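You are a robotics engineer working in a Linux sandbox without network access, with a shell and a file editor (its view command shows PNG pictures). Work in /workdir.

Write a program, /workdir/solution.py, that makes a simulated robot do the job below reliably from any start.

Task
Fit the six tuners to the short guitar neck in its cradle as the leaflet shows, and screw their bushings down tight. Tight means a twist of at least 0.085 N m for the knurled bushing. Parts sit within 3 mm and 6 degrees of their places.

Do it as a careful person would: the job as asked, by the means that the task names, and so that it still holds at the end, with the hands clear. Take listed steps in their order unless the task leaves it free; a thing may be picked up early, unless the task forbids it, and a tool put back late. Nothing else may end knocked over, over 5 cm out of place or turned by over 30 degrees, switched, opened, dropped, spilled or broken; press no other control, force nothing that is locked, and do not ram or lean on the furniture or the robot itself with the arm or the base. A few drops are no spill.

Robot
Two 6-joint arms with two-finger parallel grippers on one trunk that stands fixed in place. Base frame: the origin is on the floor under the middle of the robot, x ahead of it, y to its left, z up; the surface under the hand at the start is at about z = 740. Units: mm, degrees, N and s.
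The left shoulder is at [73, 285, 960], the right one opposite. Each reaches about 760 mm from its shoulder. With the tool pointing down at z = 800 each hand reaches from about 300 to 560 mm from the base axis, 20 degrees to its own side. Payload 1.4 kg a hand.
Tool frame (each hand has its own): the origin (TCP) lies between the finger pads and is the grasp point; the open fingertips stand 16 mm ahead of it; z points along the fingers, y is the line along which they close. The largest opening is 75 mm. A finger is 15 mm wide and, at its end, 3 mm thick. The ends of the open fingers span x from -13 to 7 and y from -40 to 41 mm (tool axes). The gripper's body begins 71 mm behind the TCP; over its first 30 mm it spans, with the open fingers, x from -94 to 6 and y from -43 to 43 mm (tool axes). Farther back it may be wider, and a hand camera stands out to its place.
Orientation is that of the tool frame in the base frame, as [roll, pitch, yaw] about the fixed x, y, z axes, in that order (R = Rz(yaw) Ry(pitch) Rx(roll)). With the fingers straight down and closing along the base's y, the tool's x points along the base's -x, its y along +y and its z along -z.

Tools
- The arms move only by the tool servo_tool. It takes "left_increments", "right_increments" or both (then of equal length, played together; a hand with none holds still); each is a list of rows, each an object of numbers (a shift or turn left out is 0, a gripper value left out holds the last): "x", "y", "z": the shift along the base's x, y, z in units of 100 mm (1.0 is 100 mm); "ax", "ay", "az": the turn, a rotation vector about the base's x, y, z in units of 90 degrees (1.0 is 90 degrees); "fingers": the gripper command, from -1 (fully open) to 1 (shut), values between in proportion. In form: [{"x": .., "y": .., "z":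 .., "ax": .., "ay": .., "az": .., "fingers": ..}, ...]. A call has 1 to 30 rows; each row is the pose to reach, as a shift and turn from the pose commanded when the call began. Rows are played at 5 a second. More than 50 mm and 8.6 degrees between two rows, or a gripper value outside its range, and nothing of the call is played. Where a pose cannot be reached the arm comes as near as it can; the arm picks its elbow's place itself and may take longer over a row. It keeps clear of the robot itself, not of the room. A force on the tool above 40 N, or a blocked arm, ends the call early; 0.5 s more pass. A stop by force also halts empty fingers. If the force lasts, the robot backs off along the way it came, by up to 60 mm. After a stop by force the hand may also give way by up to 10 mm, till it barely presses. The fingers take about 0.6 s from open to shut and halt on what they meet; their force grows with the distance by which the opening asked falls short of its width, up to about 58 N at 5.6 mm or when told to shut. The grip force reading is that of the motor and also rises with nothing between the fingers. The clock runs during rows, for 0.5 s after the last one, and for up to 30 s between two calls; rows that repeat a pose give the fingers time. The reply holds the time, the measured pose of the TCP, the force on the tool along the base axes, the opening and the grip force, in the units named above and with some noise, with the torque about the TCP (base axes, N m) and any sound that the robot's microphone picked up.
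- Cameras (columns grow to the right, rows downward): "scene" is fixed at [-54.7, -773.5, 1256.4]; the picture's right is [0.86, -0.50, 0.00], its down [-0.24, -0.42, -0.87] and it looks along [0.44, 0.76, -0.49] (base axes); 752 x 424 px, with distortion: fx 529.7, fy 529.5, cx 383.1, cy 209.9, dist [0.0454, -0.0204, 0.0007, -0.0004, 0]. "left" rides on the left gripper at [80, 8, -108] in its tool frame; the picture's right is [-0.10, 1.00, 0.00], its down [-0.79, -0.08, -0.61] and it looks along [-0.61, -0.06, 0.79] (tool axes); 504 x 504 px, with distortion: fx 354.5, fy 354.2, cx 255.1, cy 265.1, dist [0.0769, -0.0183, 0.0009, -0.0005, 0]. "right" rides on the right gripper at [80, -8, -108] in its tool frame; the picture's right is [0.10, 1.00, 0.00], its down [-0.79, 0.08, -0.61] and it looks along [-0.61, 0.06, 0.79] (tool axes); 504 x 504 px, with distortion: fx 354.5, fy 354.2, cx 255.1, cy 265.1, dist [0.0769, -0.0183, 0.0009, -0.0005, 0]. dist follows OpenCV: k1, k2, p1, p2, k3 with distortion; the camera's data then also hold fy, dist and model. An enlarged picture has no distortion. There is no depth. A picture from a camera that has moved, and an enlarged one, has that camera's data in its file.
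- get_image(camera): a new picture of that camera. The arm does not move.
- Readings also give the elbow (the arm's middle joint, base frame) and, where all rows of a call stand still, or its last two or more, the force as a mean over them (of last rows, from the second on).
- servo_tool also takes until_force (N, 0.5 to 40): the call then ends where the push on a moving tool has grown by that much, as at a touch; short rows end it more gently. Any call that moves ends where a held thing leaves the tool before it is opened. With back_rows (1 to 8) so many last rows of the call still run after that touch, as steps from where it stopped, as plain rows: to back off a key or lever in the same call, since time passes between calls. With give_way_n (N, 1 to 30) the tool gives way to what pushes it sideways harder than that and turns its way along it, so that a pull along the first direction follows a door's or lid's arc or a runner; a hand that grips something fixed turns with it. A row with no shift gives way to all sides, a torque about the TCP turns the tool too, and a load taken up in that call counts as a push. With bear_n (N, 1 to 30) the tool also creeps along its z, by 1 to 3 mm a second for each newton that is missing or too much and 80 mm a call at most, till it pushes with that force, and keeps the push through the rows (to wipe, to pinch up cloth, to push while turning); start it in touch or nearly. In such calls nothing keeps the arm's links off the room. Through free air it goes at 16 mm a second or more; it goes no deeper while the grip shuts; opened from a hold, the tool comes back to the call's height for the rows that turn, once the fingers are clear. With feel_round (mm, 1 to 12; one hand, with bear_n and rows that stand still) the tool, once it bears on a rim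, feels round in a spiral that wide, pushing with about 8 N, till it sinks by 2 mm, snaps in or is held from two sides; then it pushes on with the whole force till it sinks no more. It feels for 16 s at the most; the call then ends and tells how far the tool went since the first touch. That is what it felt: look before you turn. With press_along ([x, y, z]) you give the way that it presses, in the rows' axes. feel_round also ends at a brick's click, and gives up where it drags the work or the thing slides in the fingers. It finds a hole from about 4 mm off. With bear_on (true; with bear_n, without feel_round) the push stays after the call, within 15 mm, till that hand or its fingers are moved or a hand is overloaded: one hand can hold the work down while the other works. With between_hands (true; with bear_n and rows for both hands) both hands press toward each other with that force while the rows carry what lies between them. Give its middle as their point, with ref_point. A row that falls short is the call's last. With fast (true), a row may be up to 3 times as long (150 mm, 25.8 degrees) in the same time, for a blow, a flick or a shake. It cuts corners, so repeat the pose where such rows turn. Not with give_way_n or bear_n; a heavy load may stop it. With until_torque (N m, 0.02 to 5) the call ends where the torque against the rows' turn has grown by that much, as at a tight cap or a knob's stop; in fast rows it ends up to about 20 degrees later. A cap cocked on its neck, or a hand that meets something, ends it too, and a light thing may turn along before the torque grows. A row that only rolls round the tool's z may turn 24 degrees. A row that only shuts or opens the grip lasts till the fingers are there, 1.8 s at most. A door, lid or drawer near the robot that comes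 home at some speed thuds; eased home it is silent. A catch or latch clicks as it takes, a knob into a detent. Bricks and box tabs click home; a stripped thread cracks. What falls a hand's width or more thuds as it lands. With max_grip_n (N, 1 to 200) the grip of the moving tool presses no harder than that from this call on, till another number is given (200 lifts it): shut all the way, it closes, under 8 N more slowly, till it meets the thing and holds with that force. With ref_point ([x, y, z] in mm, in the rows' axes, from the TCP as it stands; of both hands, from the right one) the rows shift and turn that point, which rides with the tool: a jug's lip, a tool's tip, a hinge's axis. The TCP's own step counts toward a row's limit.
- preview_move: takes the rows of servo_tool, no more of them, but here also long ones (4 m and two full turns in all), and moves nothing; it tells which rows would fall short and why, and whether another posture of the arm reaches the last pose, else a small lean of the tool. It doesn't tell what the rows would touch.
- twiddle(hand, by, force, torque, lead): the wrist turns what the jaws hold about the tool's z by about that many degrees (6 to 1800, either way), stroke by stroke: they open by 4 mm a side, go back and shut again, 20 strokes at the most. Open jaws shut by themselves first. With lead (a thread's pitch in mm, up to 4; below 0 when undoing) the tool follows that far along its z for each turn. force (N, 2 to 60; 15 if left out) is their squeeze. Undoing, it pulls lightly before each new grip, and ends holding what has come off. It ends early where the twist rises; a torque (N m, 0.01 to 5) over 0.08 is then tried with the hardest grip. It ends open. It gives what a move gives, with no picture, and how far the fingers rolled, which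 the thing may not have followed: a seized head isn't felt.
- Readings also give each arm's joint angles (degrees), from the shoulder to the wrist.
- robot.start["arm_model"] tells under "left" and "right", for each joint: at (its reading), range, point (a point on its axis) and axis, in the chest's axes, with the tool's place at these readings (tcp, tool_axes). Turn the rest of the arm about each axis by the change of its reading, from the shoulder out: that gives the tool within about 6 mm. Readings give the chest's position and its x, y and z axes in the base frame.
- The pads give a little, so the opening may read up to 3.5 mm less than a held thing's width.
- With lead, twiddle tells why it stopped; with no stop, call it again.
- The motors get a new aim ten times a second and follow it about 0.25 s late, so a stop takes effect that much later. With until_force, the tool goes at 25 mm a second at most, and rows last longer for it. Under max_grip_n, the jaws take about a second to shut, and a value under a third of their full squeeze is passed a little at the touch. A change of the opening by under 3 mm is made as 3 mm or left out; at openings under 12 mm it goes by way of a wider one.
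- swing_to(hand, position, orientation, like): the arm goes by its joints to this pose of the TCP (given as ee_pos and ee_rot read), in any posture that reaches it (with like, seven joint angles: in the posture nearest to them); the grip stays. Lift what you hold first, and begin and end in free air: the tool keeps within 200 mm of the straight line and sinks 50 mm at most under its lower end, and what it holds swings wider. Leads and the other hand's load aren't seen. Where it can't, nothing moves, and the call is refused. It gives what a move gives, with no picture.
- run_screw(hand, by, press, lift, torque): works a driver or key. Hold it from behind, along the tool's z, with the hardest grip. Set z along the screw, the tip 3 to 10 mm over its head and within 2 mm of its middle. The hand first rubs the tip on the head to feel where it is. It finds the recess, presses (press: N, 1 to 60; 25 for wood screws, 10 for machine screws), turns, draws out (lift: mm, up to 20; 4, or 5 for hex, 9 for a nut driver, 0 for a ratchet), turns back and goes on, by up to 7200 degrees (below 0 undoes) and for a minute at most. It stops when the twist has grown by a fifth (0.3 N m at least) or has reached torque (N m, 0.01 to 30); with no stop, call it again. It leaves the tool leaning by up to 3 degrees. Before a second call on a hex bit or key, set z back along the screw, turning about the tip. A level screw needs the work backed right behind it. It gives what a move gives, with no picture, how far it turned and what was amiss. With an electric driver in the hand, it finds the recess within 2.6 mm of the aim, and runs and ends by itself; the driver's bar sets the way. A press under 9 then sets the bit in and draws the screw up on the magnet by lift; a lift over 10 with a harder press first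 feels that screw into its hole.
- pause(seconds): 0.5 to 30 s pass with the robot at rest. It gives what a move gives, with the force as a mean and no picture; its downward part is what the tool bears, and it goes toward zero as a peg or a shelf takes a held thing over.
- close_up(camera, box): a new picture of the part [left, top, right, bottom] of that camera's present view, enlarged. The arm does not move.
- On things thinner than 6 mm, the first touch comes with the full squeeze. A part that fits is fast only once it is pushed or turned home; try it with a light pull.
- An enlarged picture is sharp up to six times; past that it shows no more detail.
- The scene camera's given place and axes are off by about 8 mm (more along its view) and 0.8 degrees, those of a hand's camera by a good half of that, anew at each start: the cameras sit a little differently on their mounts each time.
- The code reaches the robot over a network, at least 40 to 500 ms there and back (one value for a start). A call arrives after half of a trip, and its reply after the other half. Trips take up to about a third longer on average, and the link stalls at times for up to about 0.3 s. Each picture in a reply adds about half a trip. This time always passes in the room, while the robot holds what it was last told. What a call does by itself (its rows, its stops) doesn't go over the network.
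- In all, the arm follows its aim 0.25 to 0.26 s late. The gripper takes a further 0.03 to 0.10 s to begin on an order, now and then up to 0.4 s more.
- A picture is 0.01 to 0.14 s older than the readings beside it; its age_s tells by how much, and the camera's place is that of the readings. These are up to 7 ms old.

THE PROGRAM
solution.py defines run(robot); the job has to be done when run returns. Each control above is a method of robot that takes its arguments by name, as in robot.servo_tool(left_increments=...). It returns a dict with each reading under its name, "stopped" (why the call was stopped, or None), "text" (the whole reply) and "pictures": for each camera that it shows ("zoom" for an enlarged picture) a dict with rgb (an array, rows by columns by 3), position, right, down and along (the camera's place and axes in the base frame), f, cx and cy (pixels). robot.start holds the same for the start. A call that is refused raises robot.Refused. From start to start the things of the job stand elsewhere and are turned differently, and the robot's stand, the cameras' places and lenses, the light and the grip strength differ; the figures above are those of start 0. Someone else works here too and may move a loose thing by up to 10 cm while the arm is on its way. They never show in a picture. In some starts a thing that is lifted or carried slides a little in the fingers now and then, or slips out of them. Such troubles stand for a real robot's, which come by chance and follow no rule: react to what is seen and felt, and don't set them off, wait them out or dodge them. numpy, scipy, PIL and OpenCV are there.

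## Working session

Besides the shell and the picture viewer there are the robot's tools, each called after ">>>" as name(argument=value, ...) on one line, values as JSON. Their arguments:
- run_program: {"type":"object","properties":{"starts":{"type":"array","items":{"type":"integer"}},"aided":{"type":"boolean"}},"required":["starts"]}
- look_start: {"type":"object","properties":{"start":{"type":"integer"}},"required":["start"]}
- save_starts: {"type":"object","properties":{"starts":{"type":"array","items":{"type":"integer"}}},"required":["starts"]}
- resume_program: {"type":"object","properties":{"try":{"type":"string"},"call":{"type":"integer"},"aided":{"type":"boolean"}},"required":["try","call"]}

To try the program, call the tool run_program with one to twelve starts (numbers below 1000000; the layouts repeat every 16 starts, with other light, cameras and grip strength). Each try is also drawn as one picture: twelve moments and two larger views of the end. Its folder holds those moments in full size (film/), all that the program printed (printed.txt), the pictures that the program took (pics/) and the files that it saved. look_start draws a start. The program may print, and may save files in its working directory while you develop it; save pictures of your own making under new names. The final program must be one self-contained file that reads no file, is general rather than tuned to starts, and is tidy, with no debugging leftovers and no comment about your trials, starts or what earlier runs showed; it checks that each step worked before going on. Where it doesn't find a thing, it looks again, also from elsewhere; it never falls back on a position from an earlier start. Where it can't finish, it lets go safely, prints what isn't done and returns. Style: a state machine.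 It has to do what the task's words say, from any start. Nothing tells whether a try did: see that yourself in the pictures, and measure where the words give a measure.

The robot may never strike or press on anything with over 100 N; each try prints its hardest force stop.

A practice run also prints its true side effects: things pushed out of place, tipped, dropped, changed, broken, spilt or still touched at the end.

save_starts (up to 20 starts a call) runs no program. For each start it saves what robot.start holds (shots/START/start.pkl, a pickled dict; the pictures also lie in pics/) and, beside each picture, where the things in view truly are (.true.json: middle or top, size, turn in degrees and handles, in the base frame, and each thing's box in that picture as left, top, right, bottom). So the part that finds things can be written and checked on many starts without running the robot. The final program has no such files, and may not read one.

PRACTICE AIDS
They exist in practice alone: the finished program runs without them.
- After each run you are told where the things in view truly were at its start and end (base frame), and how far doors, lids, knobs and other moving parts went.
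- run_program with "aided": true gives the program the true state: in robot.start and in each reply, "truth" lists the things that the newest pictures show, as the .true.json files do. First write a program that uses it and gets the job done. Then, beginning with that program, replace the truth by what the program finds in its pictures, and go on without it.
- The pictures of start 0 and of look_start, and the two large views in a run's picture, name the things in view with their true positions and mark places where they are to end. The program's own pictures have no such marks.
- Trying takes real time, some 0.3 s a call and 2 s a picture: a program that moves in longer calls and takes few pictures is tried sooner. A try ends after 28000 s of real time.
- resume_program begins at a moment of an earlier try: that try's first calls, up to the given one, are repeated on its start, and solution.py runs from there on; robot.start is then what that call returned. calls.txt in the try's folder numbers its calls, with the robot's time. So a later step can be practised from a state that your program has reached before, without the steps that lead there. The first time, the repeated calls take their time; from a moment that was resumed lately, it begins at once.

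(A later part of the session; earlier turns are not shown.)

```bash
cd /workdir; cat src/1_geometry.py src/2_arm.py src/3_vision.py
```

```text
"""Fits six tuners to a short guitar neck in its cradle and screws their bushings tight.

Lengths are in mm, angles in degrees, poses are 4 x 4 matrices in the base frame. The arms are
calibrated against the cradle's blue block, things are located by fitting the edges of their
shapes to the hand cameras' pictures, and a state machine (Job) works through the leaflet.
"""
from collections import namedtuple
from copy import copy
from enum import Enum
from functools import lru_cache
from itertools import product

import cv2
import numpy as np
from scipy.spatial import ConvexHull
from scipy.spatial.transform import Rotation

X, Y, Z = np.eye(3)
DOWN = np.diag([-1.0, 1.0, -1.0])
TABLE = 740.0


class Trouble(Exception):
    """A step did not work out; the job looks again and goes on from what it finds."""


# ---------------------------------------------------------------- poses

def turn(vector):
    """Rotation matrices for rotation vectors."""
    v = np.radians(np.asarray(vector, float))
    return Rotation.from_rotvec(v.reshape(-1, 3)).as_matrix().reshape(v.shape[:-1] + (3, 3))


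def about(axis, degrees):
    return turn(np.multiply.outer(degrees, axis))


def turn_of(matrix):
    return Rotation.from_matrix(matrix).as_rotvec(degrees=True)


def pose(position=(0, 0, 0), rotation=np.eye(3)):
    position, rotation = np.asarray(position, float), np.asarray(rotation, float)
    out = np.zeros(np.broadcast_shapes(position.shape[:-1], rotation.shape[:-2]) + (4, 4))
    out[..., :3, :3], out[..., :3, 3], out[..., 3, 3] = rotation, position, 1
    return out


def inv(T):
    return np.linalg.inv(T)


def apply(T, points):
    points = np.asarray(points, float)
    if points.ndim == 1:
        return T[..., :3, :3] @ points + T[..., :3, 3]
    return points @ np.swapaxes(T[..., :3, :3], -1, -2) + T[..., None, :3, 3]


def shifted(T, shift):
    return pose(shift) @ T


def raised(T, height):
    return shifted(T, np.multiply.outer(height, Z))


def nudged(T, step):
    return pose(T[..., :3, 3] + step[..., :3], turn(step[..., 3:]) @ T[..., :3, :3])


def gap(A, B):
    """The shift and turn that lead from pose A to pose B."""
    rotation = B[..., :3, :3] @ np.swapaxes(A[..., :3, :3], -1, -2)
    return np.concatenate([B[..., :3, 3] - A[..., :3, 3], turn_of(rotation)], -1)


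def length(v):
    return np.linalg.norm(v, axis=-1)


def unit(v):
    return v / np.maximum(length(v), 1e-9)[..., None]


def angle(a, b):
    return np.degrees(np.arccos(np.clip((unit(a) * unit(b)).sum(-1), -1, 1)))


def bearing(v):
    return np.degrees(np.arctan2(v[..., 1], v[..., 0]))


def tilt(T):
    return angle(T[..., :3, 2], Z)


def spin(T, degrees):
    return T @ pose(rotation=about(Z, degrees))


def hand(yaw=0, lean=0, roll=0):
    """The tool's rotation: fingers down, leaning forward about the line along which they close."""
    return about(Z, yaw) @ about(Y, -np.asarray(lean)) @ about(X, roll) @ DOWN


def combinations(*values):
    """One flat array for each list of values, holding every combination."""
    return [column.ravel() for column in np.meshgrid(*values, indexing="ij")]


def grid(reach, step, axes=(X, Y)):
    counts = np.round(np.broadcast_to(reach, len(axes)) / step)
    return np.transpose(combinations(*[np.arange(-n, n + 1) for n in counts])) * step @ np.array(axes)


# ---------------------------------------------------------------- arms

ARM_BASE = {"left": np.array([60.0, 300.0, 960.0]), "right": np.array([60.0, -300.0, 960.0])}
JOINT_LOW = np.array([-148, -88, 20, -88, -88, -118.0])
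JOINT_HIGH = np.array([148, 118, 175, 88, 88, 118.0])
WRIST_TO_TCP = np.array([44, 0, 166.3])
FRICTION_LAG = np.array([0.12, 0.33, 0.28, 0.7, 0.48, 0.65])
BACKLASH = 0.06
SAG = np.array([0, 0.05, 0.02, 0.55, 0.7, 0])
HOME = np.array([0, 20, 100, 60, 0, 0.0])
OPEN = 75.0
# Likely size of an arm's errors: joint offsets, further sag per N m, shift and turn of its stand and of its camera.
ERROR_SPREAD = np.concatenate([(1, 1, 1, 4, 2, 3), (0.01, 0.04, 0.04, 0.3, 0.4, 0.01),
                               (15, 8, 8, 0.5, 1.5, 0.01), (4, 4, 4, 0.6, 0.6, 0.6)])


def chain(side, q):
    """Joint origins, joint axes and tool pose for joint angles q."""
    q = np.asarray(q, float)
    R1 = about(Z, q[..., 0])
    R2 = R1 @ about(Y, q[..., 1])
    R3 = R2 @ about(Y, q[..., 2] - 90)
    R4 = R3 @ about(Y, q[..., 3] - 90)
    R5 = R4 @ about(X, -q[..., 4])
    R6 = R5 @ about(Z, -q[..., 5]) @ DOWN
    shoulder = ARM_BASE[side] + R1 @ [20, 0, 0]
    elbow = shoulder + R2 @ [0, 0, 264]
    knuckle = elbow + R3 @ [245, 0, 60]
    wrist = knuckle + R4 @ [0, 0, -74]
    origins = np.stack([np.broadcast_to(ARM_BASE[side], wrist.shape), shoulder, elbow, knuckle, wrist, wrist], -2)
    axes = np.stack([R1[..., 2], R1[..., 1], R1[..., 1], R1[..., 1], -R4[..., 0], -R5[..., 2]], -2)
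    return origins, axes, pose(wrist + R6 @ WRIST_TO_TCP, R6)


def forward(side, q):
    return chain(side, q)[2]


def inverse(side, T):
    """Joint angles for tool poses; where the arm is too short, its elbow comes out straight."""
    R = T[..., :3, :3]
    wrist = T[..., :3, 3] - R @ WRIST_TO_TCP - ARM_BASE[side]
    q1 = bearing(wrist)
    M = about(Z, -q1) @ R @ DOWN
    pitch = np.arctan2(M[..., 0, 2], M[..., 2, 2])
    u = np.hypot(wrist[..., 0], wrist[..., 1]) - 20 + 74 * np.sin(pitch)
    v = wrist[..., 2] + 74 * np.cos(pitch)
    forearm = np.hypot(245, 60)
    bend = np.arccos(np.clip((u * u + v * v - 264 ** 2 - forearm ** 2) / (2 * 264 * forearm), -1, 1))
    q2 = np.arctan2(u, v) - np.arctan2(forearm * np.sin(bend), 264 + forearm * np.cos(bend))
    q3 = bend + np.arctan2(60, 245)
    q5, q6 = np.arcsin(np.clip(M[..., 1, 2], -1, 1)), -np.arctan2(M[..., 1, 0], M[..., 1, 1])
    return np.stack([q1, *np.degrees([q2, q3, pitch + np.pi - q2 - q3, q5, q6])], -1)


def gravity(side, q):
    """Torque of the arm's own weight on each joint, N m."""
    origins, axes, tool = chain(side, q)
    links = (origins[..., 1:4, :] + origins[..., 2:5, :]) / 2
    wrist_and_hand = origins[..., 4:, :] + np.array([[20], [80]]) * tool[..., None, :3, 2]
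    weights = np.triu(np.ones((6, 5)), -1) * np.array([1.4, 1.0, 0.45, 0.4, 0.6]) * 9.81e-3
    levers = weights @ np.concatenate([links, wrist_and_hand], -2) - weights.sum(1)[:, None] * origins
    return (np.cross(levers, -Z) * axes).sum(-1)


def camera_pose(picture):
    u, _, v = np.linalg.svd(np.transpose([picture["right"], picture["down"], picture["along"]]))
    return pose(picture["position"], u @ v)


class ArmModel:
    """One arm's readings, and the errors that lie between them and where the tool really is."""

    def __init__(self, side, start):
        self.side = side
        self.errors, self.slack = np.zeros(len(ERROR_SPREAD)), np.zeros(6)
        self.given_mount = inv(self.read_pose(start)) @ camera_pose(start["pictures"][side])
        self.q = inverse(side, self.read_pose(start))
        self.note(start)

    def read_pose(self, reply):
        rotation = Rotation.from_euler("xyz", reply[self.side + "_ee_rot"], degrees=True)
        return pose(reply[self.side + "_ee_pos"], rotation.as_matrix())

    def note(self, reply):
        self.note_pose(self.read_pose(reply))
        self.width = reply[self.side + "_gripper_width"]
        self.force = np.array(reply.get(self.side + "_mean force", reply[self.side + "_wrist_force"]))
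        self.torque = np.array(reply[self.side + "_wrist_torque"])

    def note_pose(self, T):
        q = inverse(self.side, T)
        self.slack = np.clip(self.slack + (q - self.q) / 0.15, -1, 1)
        self.q = q

    def bent(self, q):
        return self.errors[:6] + (SAG + self.errors[6:12]) * gravity(self.side, q)

    def stand(self):
        return nudged(pose(ARM_BASE[self.side]), self.errors[12:18]) @ pose(-ARM_BASE[self.side])

    def tool_at(self, q, slack=0):
        return self.stand() @ forward(self.side, q + self.bent(q) - BACKLASH * slack)

    def tool(self):
        return self.tool_at(self.q, self.slack)

    def mount(self):
        return nudged(self.given_mount, self.errors[18:])

    def joints(self, T):
        """The joint readings at which the tool really has the given poses."""
        q = inverse(self.side, inv(self.stand()) @ T)
        straight = q[..., 2] < JOINT_LOW[2]
        q = q - self.bent(q - self.bent(q))
        q[..., 2] = np.where(straight, 0, q[..., 2])
        return q

    def margin(self, T):
        """How far the joints stay from their limits at the given poses; below zero where out of reach."""
        return np.min([np.minimum(q - JOINT_LOW, JOINT_HIGH - q).min(-1) for q in (self.joints(T), inverse(self.side, T))], 0)


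# ---------------------------------------------------------------- shapes in pictures

# Colours by which a solid stands out from what lies behind its outline.
BRIGHT, BLUE, WARM = unit(np.array([[1, 1, 1], [0, 0, 1], [1, 0, -1.0]]))
COLD = unit(np.array([-1, -0.3, 0.3]))
ANY = np.zeros(3)


def box(low, high):
    return np.transpose(combinations(*zip(low, high))).astype(float)


def lathe(*rings, sides=24):
    """Corners of a solid turned round z, from (radius, height) rings."""
    a = np.arange(sides) * 2 * np.pi / sides
    return np.vstack([np.c_[r * np.cos(a), r * np.sin(a), np.full(sides, z)] for r, z in rings])


def slab(outline, *levels):
    """Corners of a flat solid, from its outline and (inset, height) levels."""
    outline = np.array(outline, float)
    middle, half = (outline.max(0) + outline.min(0)) / 2, np.ptp(outline, axis=0) / 2
    return np.vstack([np.c_[middle + (outline - middle) * (1 - inset / half), np.full(len(outline), z)]
                      for inset, z in levels])


def rounded(low, high, radius):
    a = np.radians([0, 30, 60, 90])
    arc = radius * (np.c_[np.cos(a), np.sin(a)] - 1)
    return np.vstack([arc * sign + np.where(sign > 0, high, low) for sign in box((-1, -1), (1, 1))])


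def edge(a, b, n1, n2, colour, sharp, spacing):
    """Samples along the edge from a to b between two faces with the normals n1 and n2."""
    size = length(b - a)
    count = max(1, round(size / spacing))
    points = a + np.outer((np.arange(count) + 0.5) / count, b - a)
    return np.c_[points, np.tile(np.r_[(b - a) / size, n1, n2, colour, sharp, size / count / spacing], (count, 1))]


def rim(centre, radius, up, colour):
    """Edge samples round the mouth of a hole."""
    corners = lathe((radius, 0))
    return [edge(centre + a, centre + b, up * Z, -unit(a + b), colour, True, 1.0)
            for a, b in zip(corners, np.roll(corners, 1, 0))]


class Shape:
    """Convex solids, each given as (corners, colour), with samples along their edges.

    The edges of a solid whose colour is None are not looked for; marks are further edges.
    The hands keep a berth from it beyond their usual margins."""

    def __init__(self, solids, spacing=1.0, marks=(), matte=True, berth=0):
        self.matte, self.berth = matte, berth
        self.solids = [corners for corners, _ in solids]
        self.corners = np.vstack(self.solids)
        self.planes, rows = [], [np.zeros((0, 17))]
        for corners, colour in solids:
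            hull = ConvexHull(corners)
            self.planes.append(np.unique(hull.equations.round(6), axis=0))
            for face, k in np.ndindex(hull.neighbors.shape):
                other = hull.neighbors[face, k]
                n1, n2 = hull.equations[[face, other], :3]
                if colour is not None and face < other and n1 @ n2 < 0.99999:
                    a, b = hull.points[np.delete(hull.simplices[face], k)]
                    rows.append(edge(a, b, n1, n2, colour, n1 @ n2 < 0.84, spacing))
        rows = np.vstack(rows)
        aside = 0.1 * (rows[:, 6:9] - rows[:, 9:12])
        flush = np.maximum(self.depth(rows[:, :3] + aside), self.depth(rows[:, :3] - aside)) > 0.05
        rows = np.vstack([rows[~flush], *marks])
        self.point, self.along, self.n1, self.n2, self.colour = np.split(rows[:, :15], 5, axis=1)
        self.sharp, self.weight = rows[:, 15] > 0, rows[:, 16]

    def depth(self, points):
        """How far points lie inside the shape; below zero outside it."""
        return np.max([-(points @ planes[:, :3].T + planes[:, 3]).max(-1) for planes in self.planes], axis=0)

    def hides(self, points, eye, grown=-0.05):
        hidden = np.zeros(len(points), bool)
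        for planes in self.planes:
            here = points @ planes[:, :3].T + planes[:, 3] - grown
            there = planes[:, :3] @ eye + planes[:, 3] - grown
            cross = here / np.where(here == there, 1e-9, here - there)
            enter, leave = np.where(here > 0, cross, 0).max(1), np.where(there > 0, cross, 1).min(1)
            hidden |= (enter < leave) & ~((here > 0) & (there > 0)).any(1)
        return hidden


class Thing:
    def __init__(self, shape, T):
        self.shape, self.pose = shape, T

    @property
    def position(self):
        return self.pose[:3, 3]


class View:
    """An undistorted picture from a hand's camera. Screens are the things that stand in its way."""

    def __init__(self, picture, arm):
        self.rgb = picture["rgb"]
        self.f, self.centre = picture["f"], np.array([picture["cx"], picture["cy"]])
        self.size = np.array(self.rgb.shape[1::-1])
        self.image = cv2.GaussianBlur(np.sqrt(self.rgb.astype(np.float32)), (0, 0), 0.8)
        self.arm, self.q, self.slack, self.width, self.tool = arm, arm.q, arm.slack, arm.width, arm.tool()
        self.camera = self.tool @ arm.mount()
        self.eye = self.camera[:3, 3]
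        self.screens = [Thing(gripper(round(self.width * 2) / 2), self.tool)]

    def past(self, things):
        """The same view, with those things as further screens that reach into it."""
        view = copy(self)
        outlines = [self.project(apply(thing.pose, thing.shape.corners)) for thing in things]
        view.screens = self.screens + [thing for thing, pixels in zip(things, outlines)
                                       if (pixels.max(0) > 0).all() and (pixels.min(0) < self.size).all()]
        return view

    def open(self, margin=3):
        """The pixels that the screens leave open."""
        mask = np.zeros(self.rgb.shape[:2], np.uint8)
        for thing in self.screens:
            for solid in thing.shape.solids:
                corners = apply(thing.pose, solid[:, None] + margin * box((-1, -1, -1), (1, 1, 1))).reshape(-1, 3)
                cv2.fillConvexPoly(mask, cv2.convexHull(np.int32(np.clip(self.project(corners), -3e4, 3e4))), 1)
        return mask == 0

    def project(self, points):
        c = (points - self.eye) @ self.camera[:3, :3]
        return self.centre + self.f * c[..., :2] / np.maximum(c[..., 2:], 1)

    def rays(self, pixels):
        flat = (pixels - self.centre) / self.f
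        return unit(np.concatenate([flat, np.ones_like(flat[..., :1])], -1) @ self.camera[:3, :3].T)

    def at_height(self, pixels, z):
        rays = self.rays(pixels)
        return self.eye + rays * (z - self.eye[2]) / np.minimum(rays[..., 2:], -1e-3)

    def scale(self, point):
        """Pixels per millimetre at a point."""
        return self.f / np.maximum((point - self.eye) @ self.camera[:3, 2], 1)

    def shows(self, points, grown=0.8):
        pixels = self.project(points)
        seen = ((pixels > 4) & (pixels < self.size - 4)).all(-1)
        for thing in self.screens:
            back = inv(thing.pose)
            seen[seen] = ~thing.shape.hides(apply(back, points[seen]), apply(back, self.eye), grown)
        return seen

    def edges(self, shape, T):
        """The visible edge samples of a shape: indices, pixels, normals and the colour step along them."""
        eye = apply(inv(T), self.eye)
        sight = unit(eye - shape.point)
        f1, f2 = (shape.n1 * sight).sum(1), (shape.n2 * sight).sum(1)
        outline = (f1 > 0) != (f2 > 0)
        index = np.flatnonzero(outline | shape.sharp & (f1 > 0.1) & (f2 > 0.1))
        index = index[~shape.hides(shape.point[index], eye)]
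        index = index[self.shows(apply(T, shape.point[index]))]
        point, n1, n2, outline = shape.point[index], shape.n1[index], shape.n2[index], outline[index, None]
        pixels = self.project(apply(T, point))
        normal = unit(self.project(apply(T, point + 0.1 * shape.along[index])) - pixels)[:, ::-1] * [1, -1]
        outward = self.project(apply(T, point + 0.1 * np.where(outline, n1 + n2, n2 - n1))) - pixels
        normal *= np.where((normal * outward).sum(1) < 0, -1, 1)[:, None]
        rise = (n2 - n1) @ T[2, :3]
        shading = np.sign(rise) * (np.abs(rise) > 0.5) * shape.colour[index].any(1) * shape.matte
        return index, pixels, normal, np.where(outline, -shape.colour[index], np.outer(shading, BRIGHT))

    def sample(self, pixels):
        pixels = pixels.astype(np.float32)
        return cv2.remap(self.image, pixels[..., 0], pixels[..., 1], cv2.INTER_LINEAR, borderMode=cv2.BORDER_REPLICATE)

    def seek(self, pixels, normal, colour, reach):
        """The offset along each normal at which the expected colour step is found, and its strength."""
        step = max(reach / 12, 0.5)
        half = max(1, round(1.2 / step))
        count = np.ceil(reach / step) + half + 1
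        t = np.arange(-count, count + 1) * step
        line = pixels[:, None] + t[:, None] * normal[:, None]
        along = normal[:, None, ::-1] * [1, -1]
        profile = sum(self.sample(line + k * along) for k in (-2, 0, 2)) / 3
        power, t = step_strength(profile[:, 2 * half:] - profile[:, :-2 * half], colour), t[half + 1:-half - 1]
        a, b, c = power[:, :-2], power[:, 1:-1], power[:, 2:]
        merit = np.where((b >= a) & (b >= c), b * np.exp(-(t / reach) ** 2), 0)
        pick = np.arange(len(pixels)), merit.argmax(1)
        offset = t[pick[1]] + step / 2 * (a - c)[pick] / np.minimum((a - 2 * b + c)[pick], -1e-6)
        return offset, np.where(merit[pick] > 0, b[pick], 0)

    def support(self, shape, T, shifts, slack):
        """For each shift of a pose, how much of the shape's edges the picture bears out, and of how much."""
        index, pixels, normal, colour = self.edges(shape, T)
        if len(index) == 0:
            return np.zeros(len(shifts)), 0.0
        middle = apply(T, shape.point[index].mean(0))
        spots = pixels[:, None] + (self.project(middle + shifts) - self.project(middle))
        across = normal[:, None] * max(slack * self.scale(middle), 1.0)
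        power = step_strength(self.sample(spots + across) - self.sample(spots - across), colour)
        weight = shape.weight[index] * np.where(colour.any(1), 1, 0.6)
        return weight @ np.tanh(power / 0.8), weight.sum()


def step_strength(change, colour):
    return np.where(colour.any(1)[:, None], np.einsum("nsc,nc->ns", change, colour), length(change) - 0.2)


def support(shape, T, views, shifts=np.zeros((1, 3)), slack=0.35):
    """The share of a shape's edges that the views bear out, for each shift of its pose."""
    found, sought = zip(*[view.support(shape, T, shifts, slack) for view in views])
    return np.sum(found, axis=0) / (sum(sought) + 5)


def search(shape, poses, views, shifts, slack=0.35):
    """Each pose under the shift that suits the views best, the best supported first."""
    scores = np.array([support(shape, T, views, shifts, slack) for T in poses])
    return [shifted(poses[i], shifts[scores[i].argmax()]) for i in np.argsort(-scores.max(1))]


Fit = namedtuple("Fit", "pose support certainty")


def fit(shape, T, views, spread, reaches, prior=None, axes=np.eye(3)):
    """Moves pose T till the shape's edges lie on those in the views.

    spread tells how far it may lie from the prior, as shifts along and turns about the given axes;
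    reaches are the widths within which the edges are sought, round by round."""
    prior = T if prior is None else prior
    stiffness = np.kron(np.eye(2), axes.T) / np.reshape(spread, (6, 1))
    stiffness = stiffness.T @ stiffness
    for reach in reaches:
        slopes, misses, trust = [np.zeros((0, 6))], [np.zeros(0)], [np.zeros(0)]
        for view in views:
            index, pixels, normal, colour = view.edges(shape, T)
            if len(index):
                scale = view.scale(T[:3, 3])
                offset, strength = view.seek(pixels, normal, colour, max(reach * scale, 1.2))
                moves = view.project(apply(nudged(T, 0.01 * np.eye(6)), shape.point[index])) - pixels
                slopes.append((moves * normal).sum(2).T / 0.01 / scale)
                misses.append(offset / scale)
                trust.append(np.clip(strength / 0.8, 0, 1) ** 2 * shape.weight[index] * np.where(colour.any(1), 1, 0.4))
        J, miss, trust = np.vstack(slopes), np.concatenate(misses), np.concatenate(trust)
        step = np.zeros(6)
        for _ in range(4):
            w = trust / (reach ** 2 + 9 * (miss - J @ step) ** 2)
            certainty = J.T * w @ J
            step = np.linalg.solve(certainty + stiffness, J.T * w @ miss + stiffness @ gap(T, prior))
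        T = nudged(T, step)
    return Fit(T, support(shape, T, views)[0], certainty)
```

```bash
cd /workdir; cat src/4_models.py src/4b_kinds.py src/5_motion.py
```

```text
# ---------------------------------------------------------------- the hand and the things of the job

TIP = 14.2


def finger_parts(width):
    """The tips, roots and feet of both fingers, as solids with eight corners."""
    sections = [np.c_[box(low, high), np.full(4, z)] + [0, width / 2, 0] for low, high, z in (
        ((-6.8, 0), (5.2, 2.8), TIP), ((-32.6, 1), (5.1, 7.9), -13), ((-72, 5.3), (4.5, 24.1), -50),
        ((-94, 4), (5, 30), -52), ((-94, 4), (5, 30), -64))]
    return [np.vstack(sections[k:k + 2]) * [1, side, 1] for k in (0, 1, 3) for side in (-1, 1)]


PALM = box((-94, -45, -110), (6, 45, -60))
WRIST = box((-76, -32, -200), (-12, 32, -110))
CAMERA = apply(pose([89, 0, -120], about(Y, -38)), box((-12, -21, -12), (12, 21, 12)))
CAMERA_ROD = box((-12, -13, -124), (80, 13, -109))


@lru_cache(maxsize=None)
def gripper(width):
    return Shape(list(zip(finger_parts(width) + [PALM], [-BRIGHT] * 4 + [None] * 3)))


def skin(corners, spacing):
    """Points all over a solid with eight corners."""
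    points = corners.reshape(2, 2, 2, 3)
    for _ in range(3):
        count = int(length(points[1] - points[0]).max() / spacing) + 2
        points = np.moveaxis(np.linspace(points[0], points[1], count), 0, 2)
    outer = np.ones(points.shape[:3], bool)
    outer[1:-1, 1:-1, 1:-1] = False
    return points[outer]


@lru_cache(maxsize=None)
def hand_skin(*widths):
    """Points on the hand, with its fingers at each of the given openings."""
    fingers = [skin(part, spacing) for width in widths for part, spacing in zip(finger_parts(width), (4, 4, 9, 9, 13, 13))]
    return np.vstack(fingers + [skin(part, 13) for part in (PALM, CAMERA, CAMERA_ROD)] + [skin(WRIST, 32)])


# A tuner: origin under its post, x toward its button.
BUTTON = np.array([31.5, 0, 6.8])
POST_TOP = 40.2
POST = Shape([(lathe((2.95, 28), (2.95, 39), (2.1, POST_TOP)), ANY)], spacing=0.7)
TUNER = Shape([
    (slab(rounded((-8.8, -8.8), (12.8, 8.8), 3.5), (0.7, 0), (0, 0.7), (0, 11.7), (0.7, 12.4)), ANY),
    (lathe((4.7, 12.4), (4.7, 17.9), (2.95, 19.4)), ANY),
    (lathe((2.95, 19.4), (2.95, 39), (2.1, POST_TOP)), ANY),
    (lathe((2, 12.8), (2, 25), sides=12)[:, [2, 0, 1]] + [0, 0, BUTTON[2]], ANY),
    (slab([(x, side * y) for x, y in ((23.9, 4), (27.3, 7.6), (32, 9.35), (37.2, 8), (38.7, 3.9)) for side in (-1, 1)],
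          (0.8, 4.4), (0, 5.6), (0, 8), (0.8, 9.2)), BLUE)], matte=False)

# A bushing: origin at the foot of its stem.
STEM, BUSHING_TOP = 5.0, 12.0
HEAD = np.array([0, 0, 8.5])
BUSHING = Shape([(lathe((7, STEM), (6.8, BUSHING_TOP)), ANY), (lathe((4.1, 0), (4.1, STEM)), ANY)], 0.7,
                rim(BUSHING_TOP * Z, 3.2, 1, ANY) + rim(0 * Z, 3.2, -1, ANY), matte=False)

# The cradle: origin on top of its block, y toward the saddle. The posts stand at PLACES.
PLACES = [np.array([x, y, 0.0]) for x in (24, -24) for y in (42, 0, -42)]
POCKET_DEPTH = 6.0
BLOCK_TOP = TABLE + 30.6
BLOCK_SOLIDS = [box((-14.43, -61.8, -18.2), (14.43, 61.8, 0)), box((-40.85, -61.8, -18.2), (40.85, 61.8, -POCKET_DEPTH))]
BLOCK_SOLIDS += [box((-40.85, a, -18.2), (40.85, b, 0))
                 for a, b in ((-61.8, -51.55), (-32.45, -9.55), (9.55, 32.45), (51.55, 61.8))]
BLOCK_SOLIDS += [box((side * 37.5, -61.8, -18.2), (side * 40.85, 61.8, -3.95)) for side in (-1, 1)]
CRADLE = Shape([(solid, COLD) for solid in BLOCK_SOLIDS]
               + [(box((-45, -69, -30.6), (45, 521, -18.2)), None), (box((-45, 465, -18.2), (45, 521, 20)), None)], 2.5)

# The neck: origin on top of its headstock between the middle holes, y toward the heel.
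HEAD_THICKNESS = 13.1
NECK_MIDDLE = 217.0
NECK_SEAT = pose([0, 0, 19.1])
HEAD_OUTLINE = [(12, -80.6), (32, -73.6), (37.4, -64), (37.4, 55.5), (34, 65.5), (25, 73.5), (-25, 73.5),
                (-34, 65.5), (-37.4, 55.5), (-37.4, -56), (-35, -66), (-14, -77.4)]
FRETBOARD = [(-21.5, 83), (21.5, 83), (27, 515), (-27, 515)]
NECK = Shape([(slab(HEAD_OUTLINE, (0, 0), (0, -HEAD_THICKNESS)), WARM),
              (box((-22, 60, -HEAD_THICKNESS), (22, 83, 0)), None), (box((-22, 81, 0), (22, 85.5, 13.3)), None),
              (slab(FRETBOARD, (15, -HEAD_THICKNESS), (2, -2), (0, 5)), None),
              (slab(FRETBOARD, (0, 5), (0, 11)), -BLUE)],
             3, [mark for place in PLACES for mark in rim(place, 5.1, 1, BRIGHT)])

FRETS = Shape([(box((-18, y - 1, 11), (18, y + 1, 12)), BRIGHT) for y in 689.3 - 600 / 2 ** (np.arange(1, 21) / 12)], 4)
POST_OUT = POST_TOP - POCKET_DEPTH - NECK_SEAT[2, 3]


@lru_cache(maxsize=None)
def mounted(height):
    """A bushing on its post, with its head at a height over the headstock: origin in the mouth of the hole."""
    solids = [solid + (height - STEM) * Z for solid in BUSHING.solids]
    post = lathe((2.95, 0), (2.95, POST_OUT - 1.2), (2.1, POST_OUT))
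    return Shape([(solid, ANY) for solid in (*solids, post)], 0.7, rim(solids[0][-1] * Z, 3.2, 1, ANY), matte=False)


# The room that the hand takes which carries the neck.
NECK_HAND = Shape([(lathe((200, 0), (200, 500)) + NECK_MIDDLE * Y, None)])

# The board on which the parts came: origin on its top, the pegs toward y.
BOARD_THICKNESS = 9.0
PEGS = Shape([(lathe((2.5, 0), (2.5, 8), sides=12) + [x, 36, 0], ANY) for x in range(-100, 101, 40)])
BOARD = Shape([(box((-125, -60, -BOARD_THICKNESS), (125, 60, 0)), WARM)] + [(peg, None) for peg in PEGS.solids], 4)

# The leaflet on its stand: origin at the middle of its front foot, x toward its back.
LEAFLET = Shape([(slab([(0, 0), (193, 0), (96, 265)], (0, -210), (0, 210))[:, [0, 2, 1]], BRIGHT)], 6, berth=8)

# The robot's own trunk.
TRUNK = Shape([(box((-90, -437, 811), (161, 437, 853)), None)]
              + [(lathe((60, 811), (60, 1100), sides=8) + base * [1, 1, 0], None) for base in ARM_BASE.values()])


# Room to keep out of: all that is not surveyed yet, and other people's work to both sides of the cradle.
UNSEEN = Shape([(box((100, -800, 0), (950, 800, 800)), None), (box((560, -800, 0), (950, 800, 1010)), None)])
UNSURVEYED = Shape([(box((-300, -900, -50), (700, 900, 30)), None), (box((220, -900, -50), (700, 900, 240)), None)])
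NEIGHBOURS = Shape([(box(low, high), None) for low, high in (
    ((-180, -900, -50), (700, -425, -12)), ((-180, -900, -50), (700, -500, 30)),
    ((220, -900, -50), (700, -510, 240)), ((-180, 640, -50), (700, 900, 30)))])
WORK_AREA = np.array([(-178, -470), (450, 600)])


def disc(radius):
    return cv2.getStructuringElement(cv2.MORPH_ELLIPSE, (2 * radius + 1, 2 * radius + 1))


class Relief:
    """How high things stand over each square millimetre of the table."""

    CORNER, SIZE = np.array([-120, -800]), np.array([1100, 1600])

    def __init__(self, things):
        height = np.full(self.SIZE, TABLE, np.float32)
        for thing in things:
            berth = thing.shape.berth
            for corners, planes in zip(thing.shape.solids, thing.shape.planes):
                cells = self.cells(apply(thing.pose, corners))
                low, high = np.clip([cells.min(0) - berth, cells.max(0) + berth + 1], 0, self.SIZE)
                a, b, c, d = (planes @ inv(thing.pose)).T[..., None, None]
                x, y = np.ogrid[low[0]:high[0], low[1]:high[1]]
                z = -(a * (x + self.CORNER[0]) + b * (y + self.CORNER[1]) + d - berth) / np.where(np.abs(c) < 1e-5, 1e-5, c)
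                upper = c[:, 0, 0] > -1e-5
                top = np.where(z[upper].min(0) >= z[~upper].max(0), z[upper].min(0), TABLE)
                height[x, y] = np.maximum(height[x, y], top)
        self.maps = {0: height}

    def widened(self, margin):
        if margin not in self.maps:
            self.maps[margin] = cv2.dilate(self.maps[0], disc(margin) if margin < 10 else np.ones((2 * margin + 1,) * 2))
        return self.maps[margin]

    def cells(self, points):
        return np.clip(np.rint(points[..., :2] - self.CORNER), 0, self.SIZE - 1).astype(int)

    def under(self, points, margin=0):
        cells = self.cells(points)
        return self.widened(margin)[cells[..., 0], cells[..., 1]]

    def hides(self, point, eyes, margin):
        """For each eye, whether something stands between it and a point."""
        sight = point + unit(eyes - point)[:, None] * np.arange(15, 200, 5)[:, None]
        ground = self.under(sight, margin)
        low = (sight[..., 2] < ground) & (ground > self.under(point, margin) + 5)
        return low.any(1) | TRUNK.hides(eyes, point, margin)

    def room(self, poses, points, margin=0):
        """For each pose, how far the points that ride with it stay above everything."""
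        rooms = [np.zeros(0)]
        for first in range(0, len(poses), 200):
            placed = apply(poses[first:first + 200], points)
            rooms.append((placed[..., 2] - self.under(placed, margin)).min(-1))
        return np.concatenate(rooms)


# A family of grasps: tool poses in the part's frame, their costs and which of them serve to fit the part,
# the width that the jaws read on it and the opening with which they come and go.
Grip = namedtuple("Grip", "tools costs fitting width opening")

# A kind of part: the point by which it is spotted, the edge support that proves it, the ways in which it may lie,
# its grips, the turns that leave it the same to the fingers, and (rest, tilt, cost) for laying it down.
Kind = namedtuple("Kind", "name shape anchor proof rests grips likenesses laydowns")


def grip(centre, width, opening, yaws, leans, rolls=(0,), depths=(0,), asides=(0,), cost=0, fitting=()):
    """Grasps whose fingertips reach past the centre by a depth, and lie aside of it along their own width."""
    yaw, lean, roll, depth, aside = combinations(yaws, leans, rolls, depths, asides)
    tools = pose(centre, hand(yaw, lean, roll)) @ pose(np.c_[aside, 0 * aside, depth - TIP])
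    costs = cost + (max(depths) - depth) / 2 + 4 * np.abs(aside) / max(*asides, 1) + np.abs(roll) / 5
    return Grip(tools, costs, np.isin(lean, fitting), width, opening)


def rests(*tips, yaws=range(0, 360, 10)):
    return np.vstack([about(Z, yaws) @ turn(tip) for tip in tips])


TUNERS = Kind(
    "tuner", TUNER, BUTTON, 0.58, [rests(0 * X), rests(90 * X, -90 * X), rests(-90 * Y, 135 * Y)],
    [grip((2, 0, 9), 17, 28, (0, 180), range(-180, 180, 5), depths=(0.5, 2), fitting=range(-25, 26)),
     grip((0, 0, 28), 5, 18, range(0, 360, 30), range(-45, 61, 5), depths=(4,), cost=1.5)],
    (np.eye(3)[None], np.zeros(1)), [(0, 0, 0), (0, 20, 4), (0, 40, 8)])
BUSHINGS = Kind(
    "bushing", BUSHING, HEAD, 0.75, [rests(0 * X, 180 * X, yaws=[0]), rests(90 * X, 59 * X, yaws=range(0, 360, 15))],
    [grip(HEAD, 13, 25, (0,), range(-180, 180, 5), depths=(1.5, 3.5), asides=(-3, 0, 3), fitting=range(-25, 11))],
    (rests(*np.outer((0, 10, -10, 20, -20), X), yaws=range(0, 360, 15)), np.repeat((0, 3, 3, 6, 6), 24)),
    [(0, 0, 0), (0, 8, 2), (0, -8, 2), (90, 0, 0), (90, 15, 1), (-90, 0, 0), (-90, -15, 1)])
NECK_GRIP = grip((0, NECK_MIDDLE + 10, -3), 47, 66, (-90, 90), (-10, 0, 10), range(-35, 36, 5), depths=(-4, 0, 5),
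                 asides=(-25, 0, 25))
# ---------------------------------------------------------------- moving and looking

ROW = np.array([47.0, 8.3])
CLUTTER = TABLE + 45
SIGHT = unit(np.array([0, -0.3, 1]))
WRIST_BALL = 44 * unit(grid(1, 1, (X, Y, Z)))


def strides(steps):
    """The sizes of shifts and turns."""
    return np.stack([length(steps[..., :3]), length(steps[..., 3:])], -1)


def between(side, waypoints, stride):
    """Joint angles from the first waypoint through the others, in steps no longer than the stride.

    The steps get shorter as the elbow straightens, where the arm is slow to settle and feels its own friction most."""
    path = []
    for a, b in zip(waypoints, waypoints[1:]):
        fine = np.linspace(a, b, 17)
        tools = forward(side, fine)
        effort = np.c_[strides(gap(tools[:-1], tools[1:])) / stride, np.abs(np.diff(700 / np.maximum(fine[:, 2], 15)))]
        done = np.r_[0, np.cumsum(effort.max(1) + 1e-9)]
        shares = np.interp(np.linspace(0, done[-1], int(done[-1]) + 2)[1:], done, np.linspace(0, 1, 17))
        path.extend(a + np.outer(shares, b - a))


class Arm(ArmModel):
    """An arm's controls, in terms of where its tool really is."""

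    def __init__(self, side, robot):
        super().__init__(side, robot.start)
        self.robot = robot
        self.lens = robot.start["pictures"][side]
        self.aim, self.lag = self.q.copy(), FRICTION_LAG.copy()
        self.goal = self.tool()
        self.load = np.zeros((0, 3))

    def call(self, control, **arguments):
        reply = getattr(self.robot, control)(**arguments)
        self.note(reply)
        return reply

    def play(self, aims, opening=None, **options):
        """Sends joint aims as rows; tells whether the arm got through them without reaching a torque asked for."""
        aims = np.clip(aims, JOINT_LOW - [0, 0, 5, 0, 0, 0] + 0.3, JOINT_HIGH - 0.3)
        aims = between(self.side, [self.aim, *aims], ROW * (2.9 if options.get("fast") else 1))
        for first in range(0, len(aims), 30):
            chunk = aims[first:first + 30]
            steps = gap(forward(self.side, self.aim), forward(self.side, chunk)) / np.repeat([100, 90], 3)
            fingers = {} if opening is None else {"fingers": 1 - 2 * opening / OPEN}
            rows = [dict(zip(("x", "y", "z", "ax", "ay", "az"), step), **fingers) for step in steps.tolist()]
            reply = self.call("servo_tool", **{self.side + "_increments": rows}, **options)
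            if reply["stopped"] or "out of reach" in reply["text"]:
                self.aim, self.goal = self.q.copy(), self.tool()
                if "until_torque" in options and reply["stopped"]:
                    return False
                raise Trouble(f"the {self.side} arm was stopped: {reply['stopped'] or 'out of reach'}")
            self.aim = chunk[-1]
        return True

    def follow(self, path, hold=1, free=True, **options):
        """Runs through joint angles, leading each joint by what its friction holds it back."""
        heading, aims = np.zeros(6), []
        for a, b in zip([self.q, *path], path):
            heading = np.clip(heading + (b - a) / 0.4, -1, 1)
            aims.append(b + (self.lag + BACKLASH) * heading)
        if not self.play(aims + aims[-1:] * hold, **options):
            return False
        self.goal = self.tool_at(path[-1])
        if free:
            surprise = np.clip(self.aim - self.q - self.lag * heading, -1.5, 1.5)
            self.lag = np.clip(self.lag + 0.1 * surprise * heading, 0.5 * FRICTION_LAG, 2 * FRICTION_LAG)
            self.aim = self.aim - 0.3 * surprise
        return True

    def straight(self, start, end, stride):
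        step = gap(start, end)
        count = int((strides(step) / (stride, 5)).max()) + 1
        poses = nudged(start, np.outer(np.arange(1, count + 1) / count, step))
        if self.margin(poses).min() < -4:
            raise Trouble(f"a place is out of the {self.side} arm's reach")
        return self.joints(poses)

    def line(self, T, stride=20, **options):
        self.follow(self.straight(self.tool_at(self.q), T, stride), **options)

    def creep(self, T, gain=0.6, stride=3, hold=1, **options):
        """Goes on from the last goal to T, making up for a share of what that goal was missed by."""
        lead = self.aim - self.joints(nudged(self.goal, gain * gap(self.goal, self.tool())))
        aims = list(self.straight(self.goal, T, stride) + lead)
        self.goal = T
        self.play(aims + aims[-1:] * hold, **options)

    def grip(self, opening, **options):
        self.play([self.aim] * 2, opening, **options)

    def body(self, *openings):
        return np.vstack([hand_skin(*[round(width) for width in openings or [self.width]]), self.load])

    def room(self, relief, tools, body, margin):
        """For each tool pose, how far hand and wrist stay above everything."""
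        origins, axes, _ = chain(self.side, inverse(self.side, tools))
        joints = np.stack([origins[:, 3], origins[:, 4], origins[:, 4] - 65 * axes[:, 4]], 1)[:, :, None] + WRIST_BALL
        wrist = (joints[..., 2] - relief.under(joints, margin)).min((1, 2))
        apart = length(tools[:, :2, 3] - ARM_BASE[self.side][:2] * [1, -1]) - 240
        return np.min([relief.room(tools, body, margin), wrist, apart, self.leeway(tools, body) - margin], axis=0)

    def leeway(self, tools, body):
        """How far the hand stays from the trunk, really and by the readings that the robot's own guard goes by."""
        leeway, near = np.full(len(tools), np.inf), tools[:, 0, 3] < 360
        if near.any():
            points = apply(np.stack([tools[near], forward(self.side, self.joints(tools[near]))]), body)
            depth, close = np.full(points.shape[:-1], -60.0), points[..., 0] < 220
            depth[close] = TRUNK.depth(points[close])
            leeway[near] = -depth.max((0, 2)) - 4
        return leeway

    def roomy(self, relief, tools, body):
        """For each tool pose, whether the arm may pass through it at speed, when it strays from its path."""
        return np.minimum(self.room(relief, tools, body[::5], 25), apply(tools, body[::5])[..., 2].min(1) - CLUTTER) > 15

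    def exits(self, tool, relief, body):
        """Ways from a tool pose to where it is roomy, as joint angles: straight, but for joints at their limits."""
        start, outward = self.joints(tool), (tool[:3, 3] - ARM_BASE[self.side]) * [1, 1, 0]
        limits = np.minimum(JOINT_LOW + 2, start), np.maximum(JOINT_HIGH - 2, start)
        rise, share = combinations([0, 20, 45, 80, 120, 170, 230], [0, 0.15, 0.4, 1])
        for shift in np.outer(rise, Z) + np.outer(share, unit(outward) * (350 - length(outward))):
            steps = np.linspace(0, 1, int(np.ceil(length(shift) / 25)) + 1)
            way = np.clip(self.joints(shifted(tool, np.outer(steps, shift))), *limits)
            if self.roomy(relief, self.tool_at(way[-1:]), body)[0] and np.abs(np.diff(way, axis=0)).max(initial=0) < 15:
                room = self.room(relief, self.tool_at(way), body[::2], 5)
                if room.min() >= min(room[0], 10):
                    yield way

    def travel(self, T, relief, opening=None):
        """Goes to T: slowly out of close quarters and into them, and quickly in between."""
        openings = self.width, opening or self.width
        exits = [list(self.exits(end, relief, self.body(width))) for end, width in zip((self.tool_at(self.q), T), openings)]
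        for out, back in sorted(product(*exits), key=lambda ways: len(ways[0]) + len(ways[1])):
            corners = out[-1], back[-1]
            if self.roomy(relief, self.tool_at(between(self.side, corners, (20, 6))), self.body(*openings)).all():
                if len(out) > 1:
                    self.follow(out[1:], hold=0)
                path = [*between(self.side, corners, (60, 13)), back[-1], *back[::-1]]
                self.follow(path, 5 if path[-1][2] < 45 else 1 + (len(back) > 1), opening=opening, fast=True)
                return
        raise Trouble(f"there is no clear way for the {self.side} arm")

    def take_charge(self):
        """Makes the commanded pose a known one."""
        T = forward(self.side, self.q)
        self.call("swing_to", hand=self.side, position=T[:3, 3].tolist(),
                  orientation=Rotation.from_matrix(T[:3, :3]).as_euler("xyz", degrees=True).tolist())
        self.aim = inverse(self.side, T)

    def eyes(self, tools):
        return apply(tools, self.mount()[:3, 3])

    def viewpoints(self, point, rotations, distances):
        """Tool poses from which the camera sees a point just clear of the fingertips."""
        spots = apply(self.mount(), np.outer(distances, SIGHT))
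        return pose(point - np.einsum("nij,nj->ni", rotations, spots), rotations)

    def vantage(self, point, distance, relief, unlike=()):
        """The cost and tool pose of the best view of a point, from other directions than the given eyes."""
        yaw, lean, stretch = combinations(range(-180, 180, 15), range(-30, 46, 15), (0.8, 1, 1.25, 1.55))
        tools = self.viewpoints(point, hand(yaw, lean), distance * stretch)
        eyes = self.eyes(tools)
        cost = ((angle(eyes - point, Z) - 15) / 20) ** 2 + 12 * np.log(stretch) ** 2 + self.journey(tools)
        for eye in unlike:
            cost += np.maximum(45 - angle(eyes - point, eye - point), 0) / 5
        cost[(self.margin(tools) < 3) | relief.hides(point, eyes, 10)] = np.inf
        best = np.argsort(cost)[:150]
        cost = np.where(self.room(relief, tools[best], self.body(OPEN), 10) > 15, cost[best], np.inf)
        return cost.min(), tools[best[cost.argmin()]]

    def journey(self, tools):
        """Roughly how long it takes to get to each tool pose, in units of two seconds."""
        q = self.joints(tools)
        straightening = np.abs(70 / np.maximum(q[..., 2], 15) - 70 / self.q[2])
        return np.maximum(np.abs((q - self.q) / [90, 90, 90, 120, 120, 160]).max(-1), straightening)

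    def look(self, point=None, size=None):
        """A picture of everything in view, or an enlarged one of the given size round a point."""
        side = self.lens["rgb"].shape[1]
        middle, half = np.full(2, side / 2), side / 2
        if point is not None:
            c = apply(inv(self.tool() @ self.mount()), point)
            flat = c[:2] / c[2]
            half = np.clip(self.lens["f"] * size / c[2] / 2, side / 12, side / 2)
            middle = self.lens["f"] * flat * (1 + self.lens["dist"][0] * flat @ flat) + [self.lens["cx"], self.lens["cy"]]
        corner, width = np.clip(np.rint(middle - half), 0, side - round(2 * half)), round(2 * half)
        reply = self.robot.close_up(camera=self.side, box=[int(v) for v in (*corner, *(corner + width))])
        picture = reply["pictures"]["zoom"]
        self.note_pose(camera_pose(picture) @ inv(self.given_mount))
        return View(picture, self)


# ---------------------------------------------------------------- calibration

Sighting = namedtuple("Sighting", "arm q slack seen weight of_cradle")


def sighting(view, found, of_cradle):
    """Where a view shows the cradle or the hand's own fingers, as seen from its camera."""
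    floor = np.repeat([0.25, 0.06] if of_cradle else [0.1, 0.1], 3)
    spread = inv(found.certainty + 1e-4 * np.eye(6)) + np.diag(floor ** 2)
    return Sighting(view.arm, view.q, view.slack, inv(view.camera) @ found.pose, np.linalg.cholesky(inv(spread)).T, of_cradle)


def calibrate(sightings, cradle):
    """Sets the arms' errors and the cradle's place so that the sightings agree; gives each one's misfit."""
    arms = list(dict.fromkeys(s.arm for s in sightings))
    groups = [[np.array(column) for column in list(zip(*[s for s in sightings if s.arm is arm]))[1:]] for arm in arms]
    start = cradle.pose

    def misfits(x):
        cradle.pose, misses = nudged(start, np.r_[x[:2], 0, 0, 0, x[2]]), []
        for arm, errors, (q, slack, seen, weight, of_cradle) in zip(arms, x[3:].reshape(len(arms), -1), groups):
            arm.errors = errors * ERROR_SPREAD
            tools = arm.tool_at(q, slack)
            miss = gap(tools @ arm.mount() @ seen, np.where(of_cradle[:, None, None], cradle.pose, tools))
            misses.append(np.einsum("nij,nj->ni", weight, miss))
        at_home = [gap(arm.tool_at(HOME), forward(arm.side, HOME)) * [0.5, 0.5, 0.2, 0, 0, 0] for arm in arms]
        return np.vstack(misses + at_home)

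    x = np.concatenate([np.zeros(3), *[arm.errors / ERROR_SPREAD for arm in arms]])
    prior = np.diag(np.arange(len(x)) >= 3)
    for tolerance in (1e3, 8, 4):
        miss = misfits(x)
        slopes = np.array([(misfits(x + step) - miss).ravel() / 1e-3 for step in 1e-3 * np.eye(len(x))])
        trusted = slopes * np.repeat(1 / (1 + (length(miss) / tolerance) ** 2), 6)
        x = x - np.linalg.solve(trusted @ slopes.T + prior, trusted @ miss.ravel() + prior @ x)
    return length(misfits(x))[:len(sightings)]


def calibration_tour(arm, point, relief, count):
    """Tool poses that look at a point with joint angles as unlike as can be, the plainest one first."""
    yaw, lean, roll, distance = combinations(range(-150, 151, 15), (-25, -10, 5, 20, 35), (-25, 0, 25), (170, 220, 300))
    tools = arm.viewpoints(point, hand(yaw, lean, roll), distance)
    eyes = arm.eyes(tools)
    slant = angle(eyes - point, Z)
    tools = tools[(arm.margin(tools) > 10) & (arm.joints(tools)[:, 2] > 48) & (slant > 15) & (slant < 55) & (eyes[:, 0] > 150)]
    tools = tools[arm.room(relief, tools, arm.body(OPEN), 10) > 25]
    q = arm.joints(tools)
    traits = q / [15, 15, 20, 25, 20, 60]
    tour = [np.argmin(np.abs(q[:, 4:]).sum(1) + length(tools[:, :3, 3] - point - 200 * Z))]
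    while len(tour) < count:
        tour.append(length(traits[:, None] - traits[tour]).min(1).argmax())
    for k in range(1, count):
        tour[k:] = sorted(tour[k:], key=lambda i: length(traits[i] - traits[tour[k - 1]]))
    return tools[tour]
```

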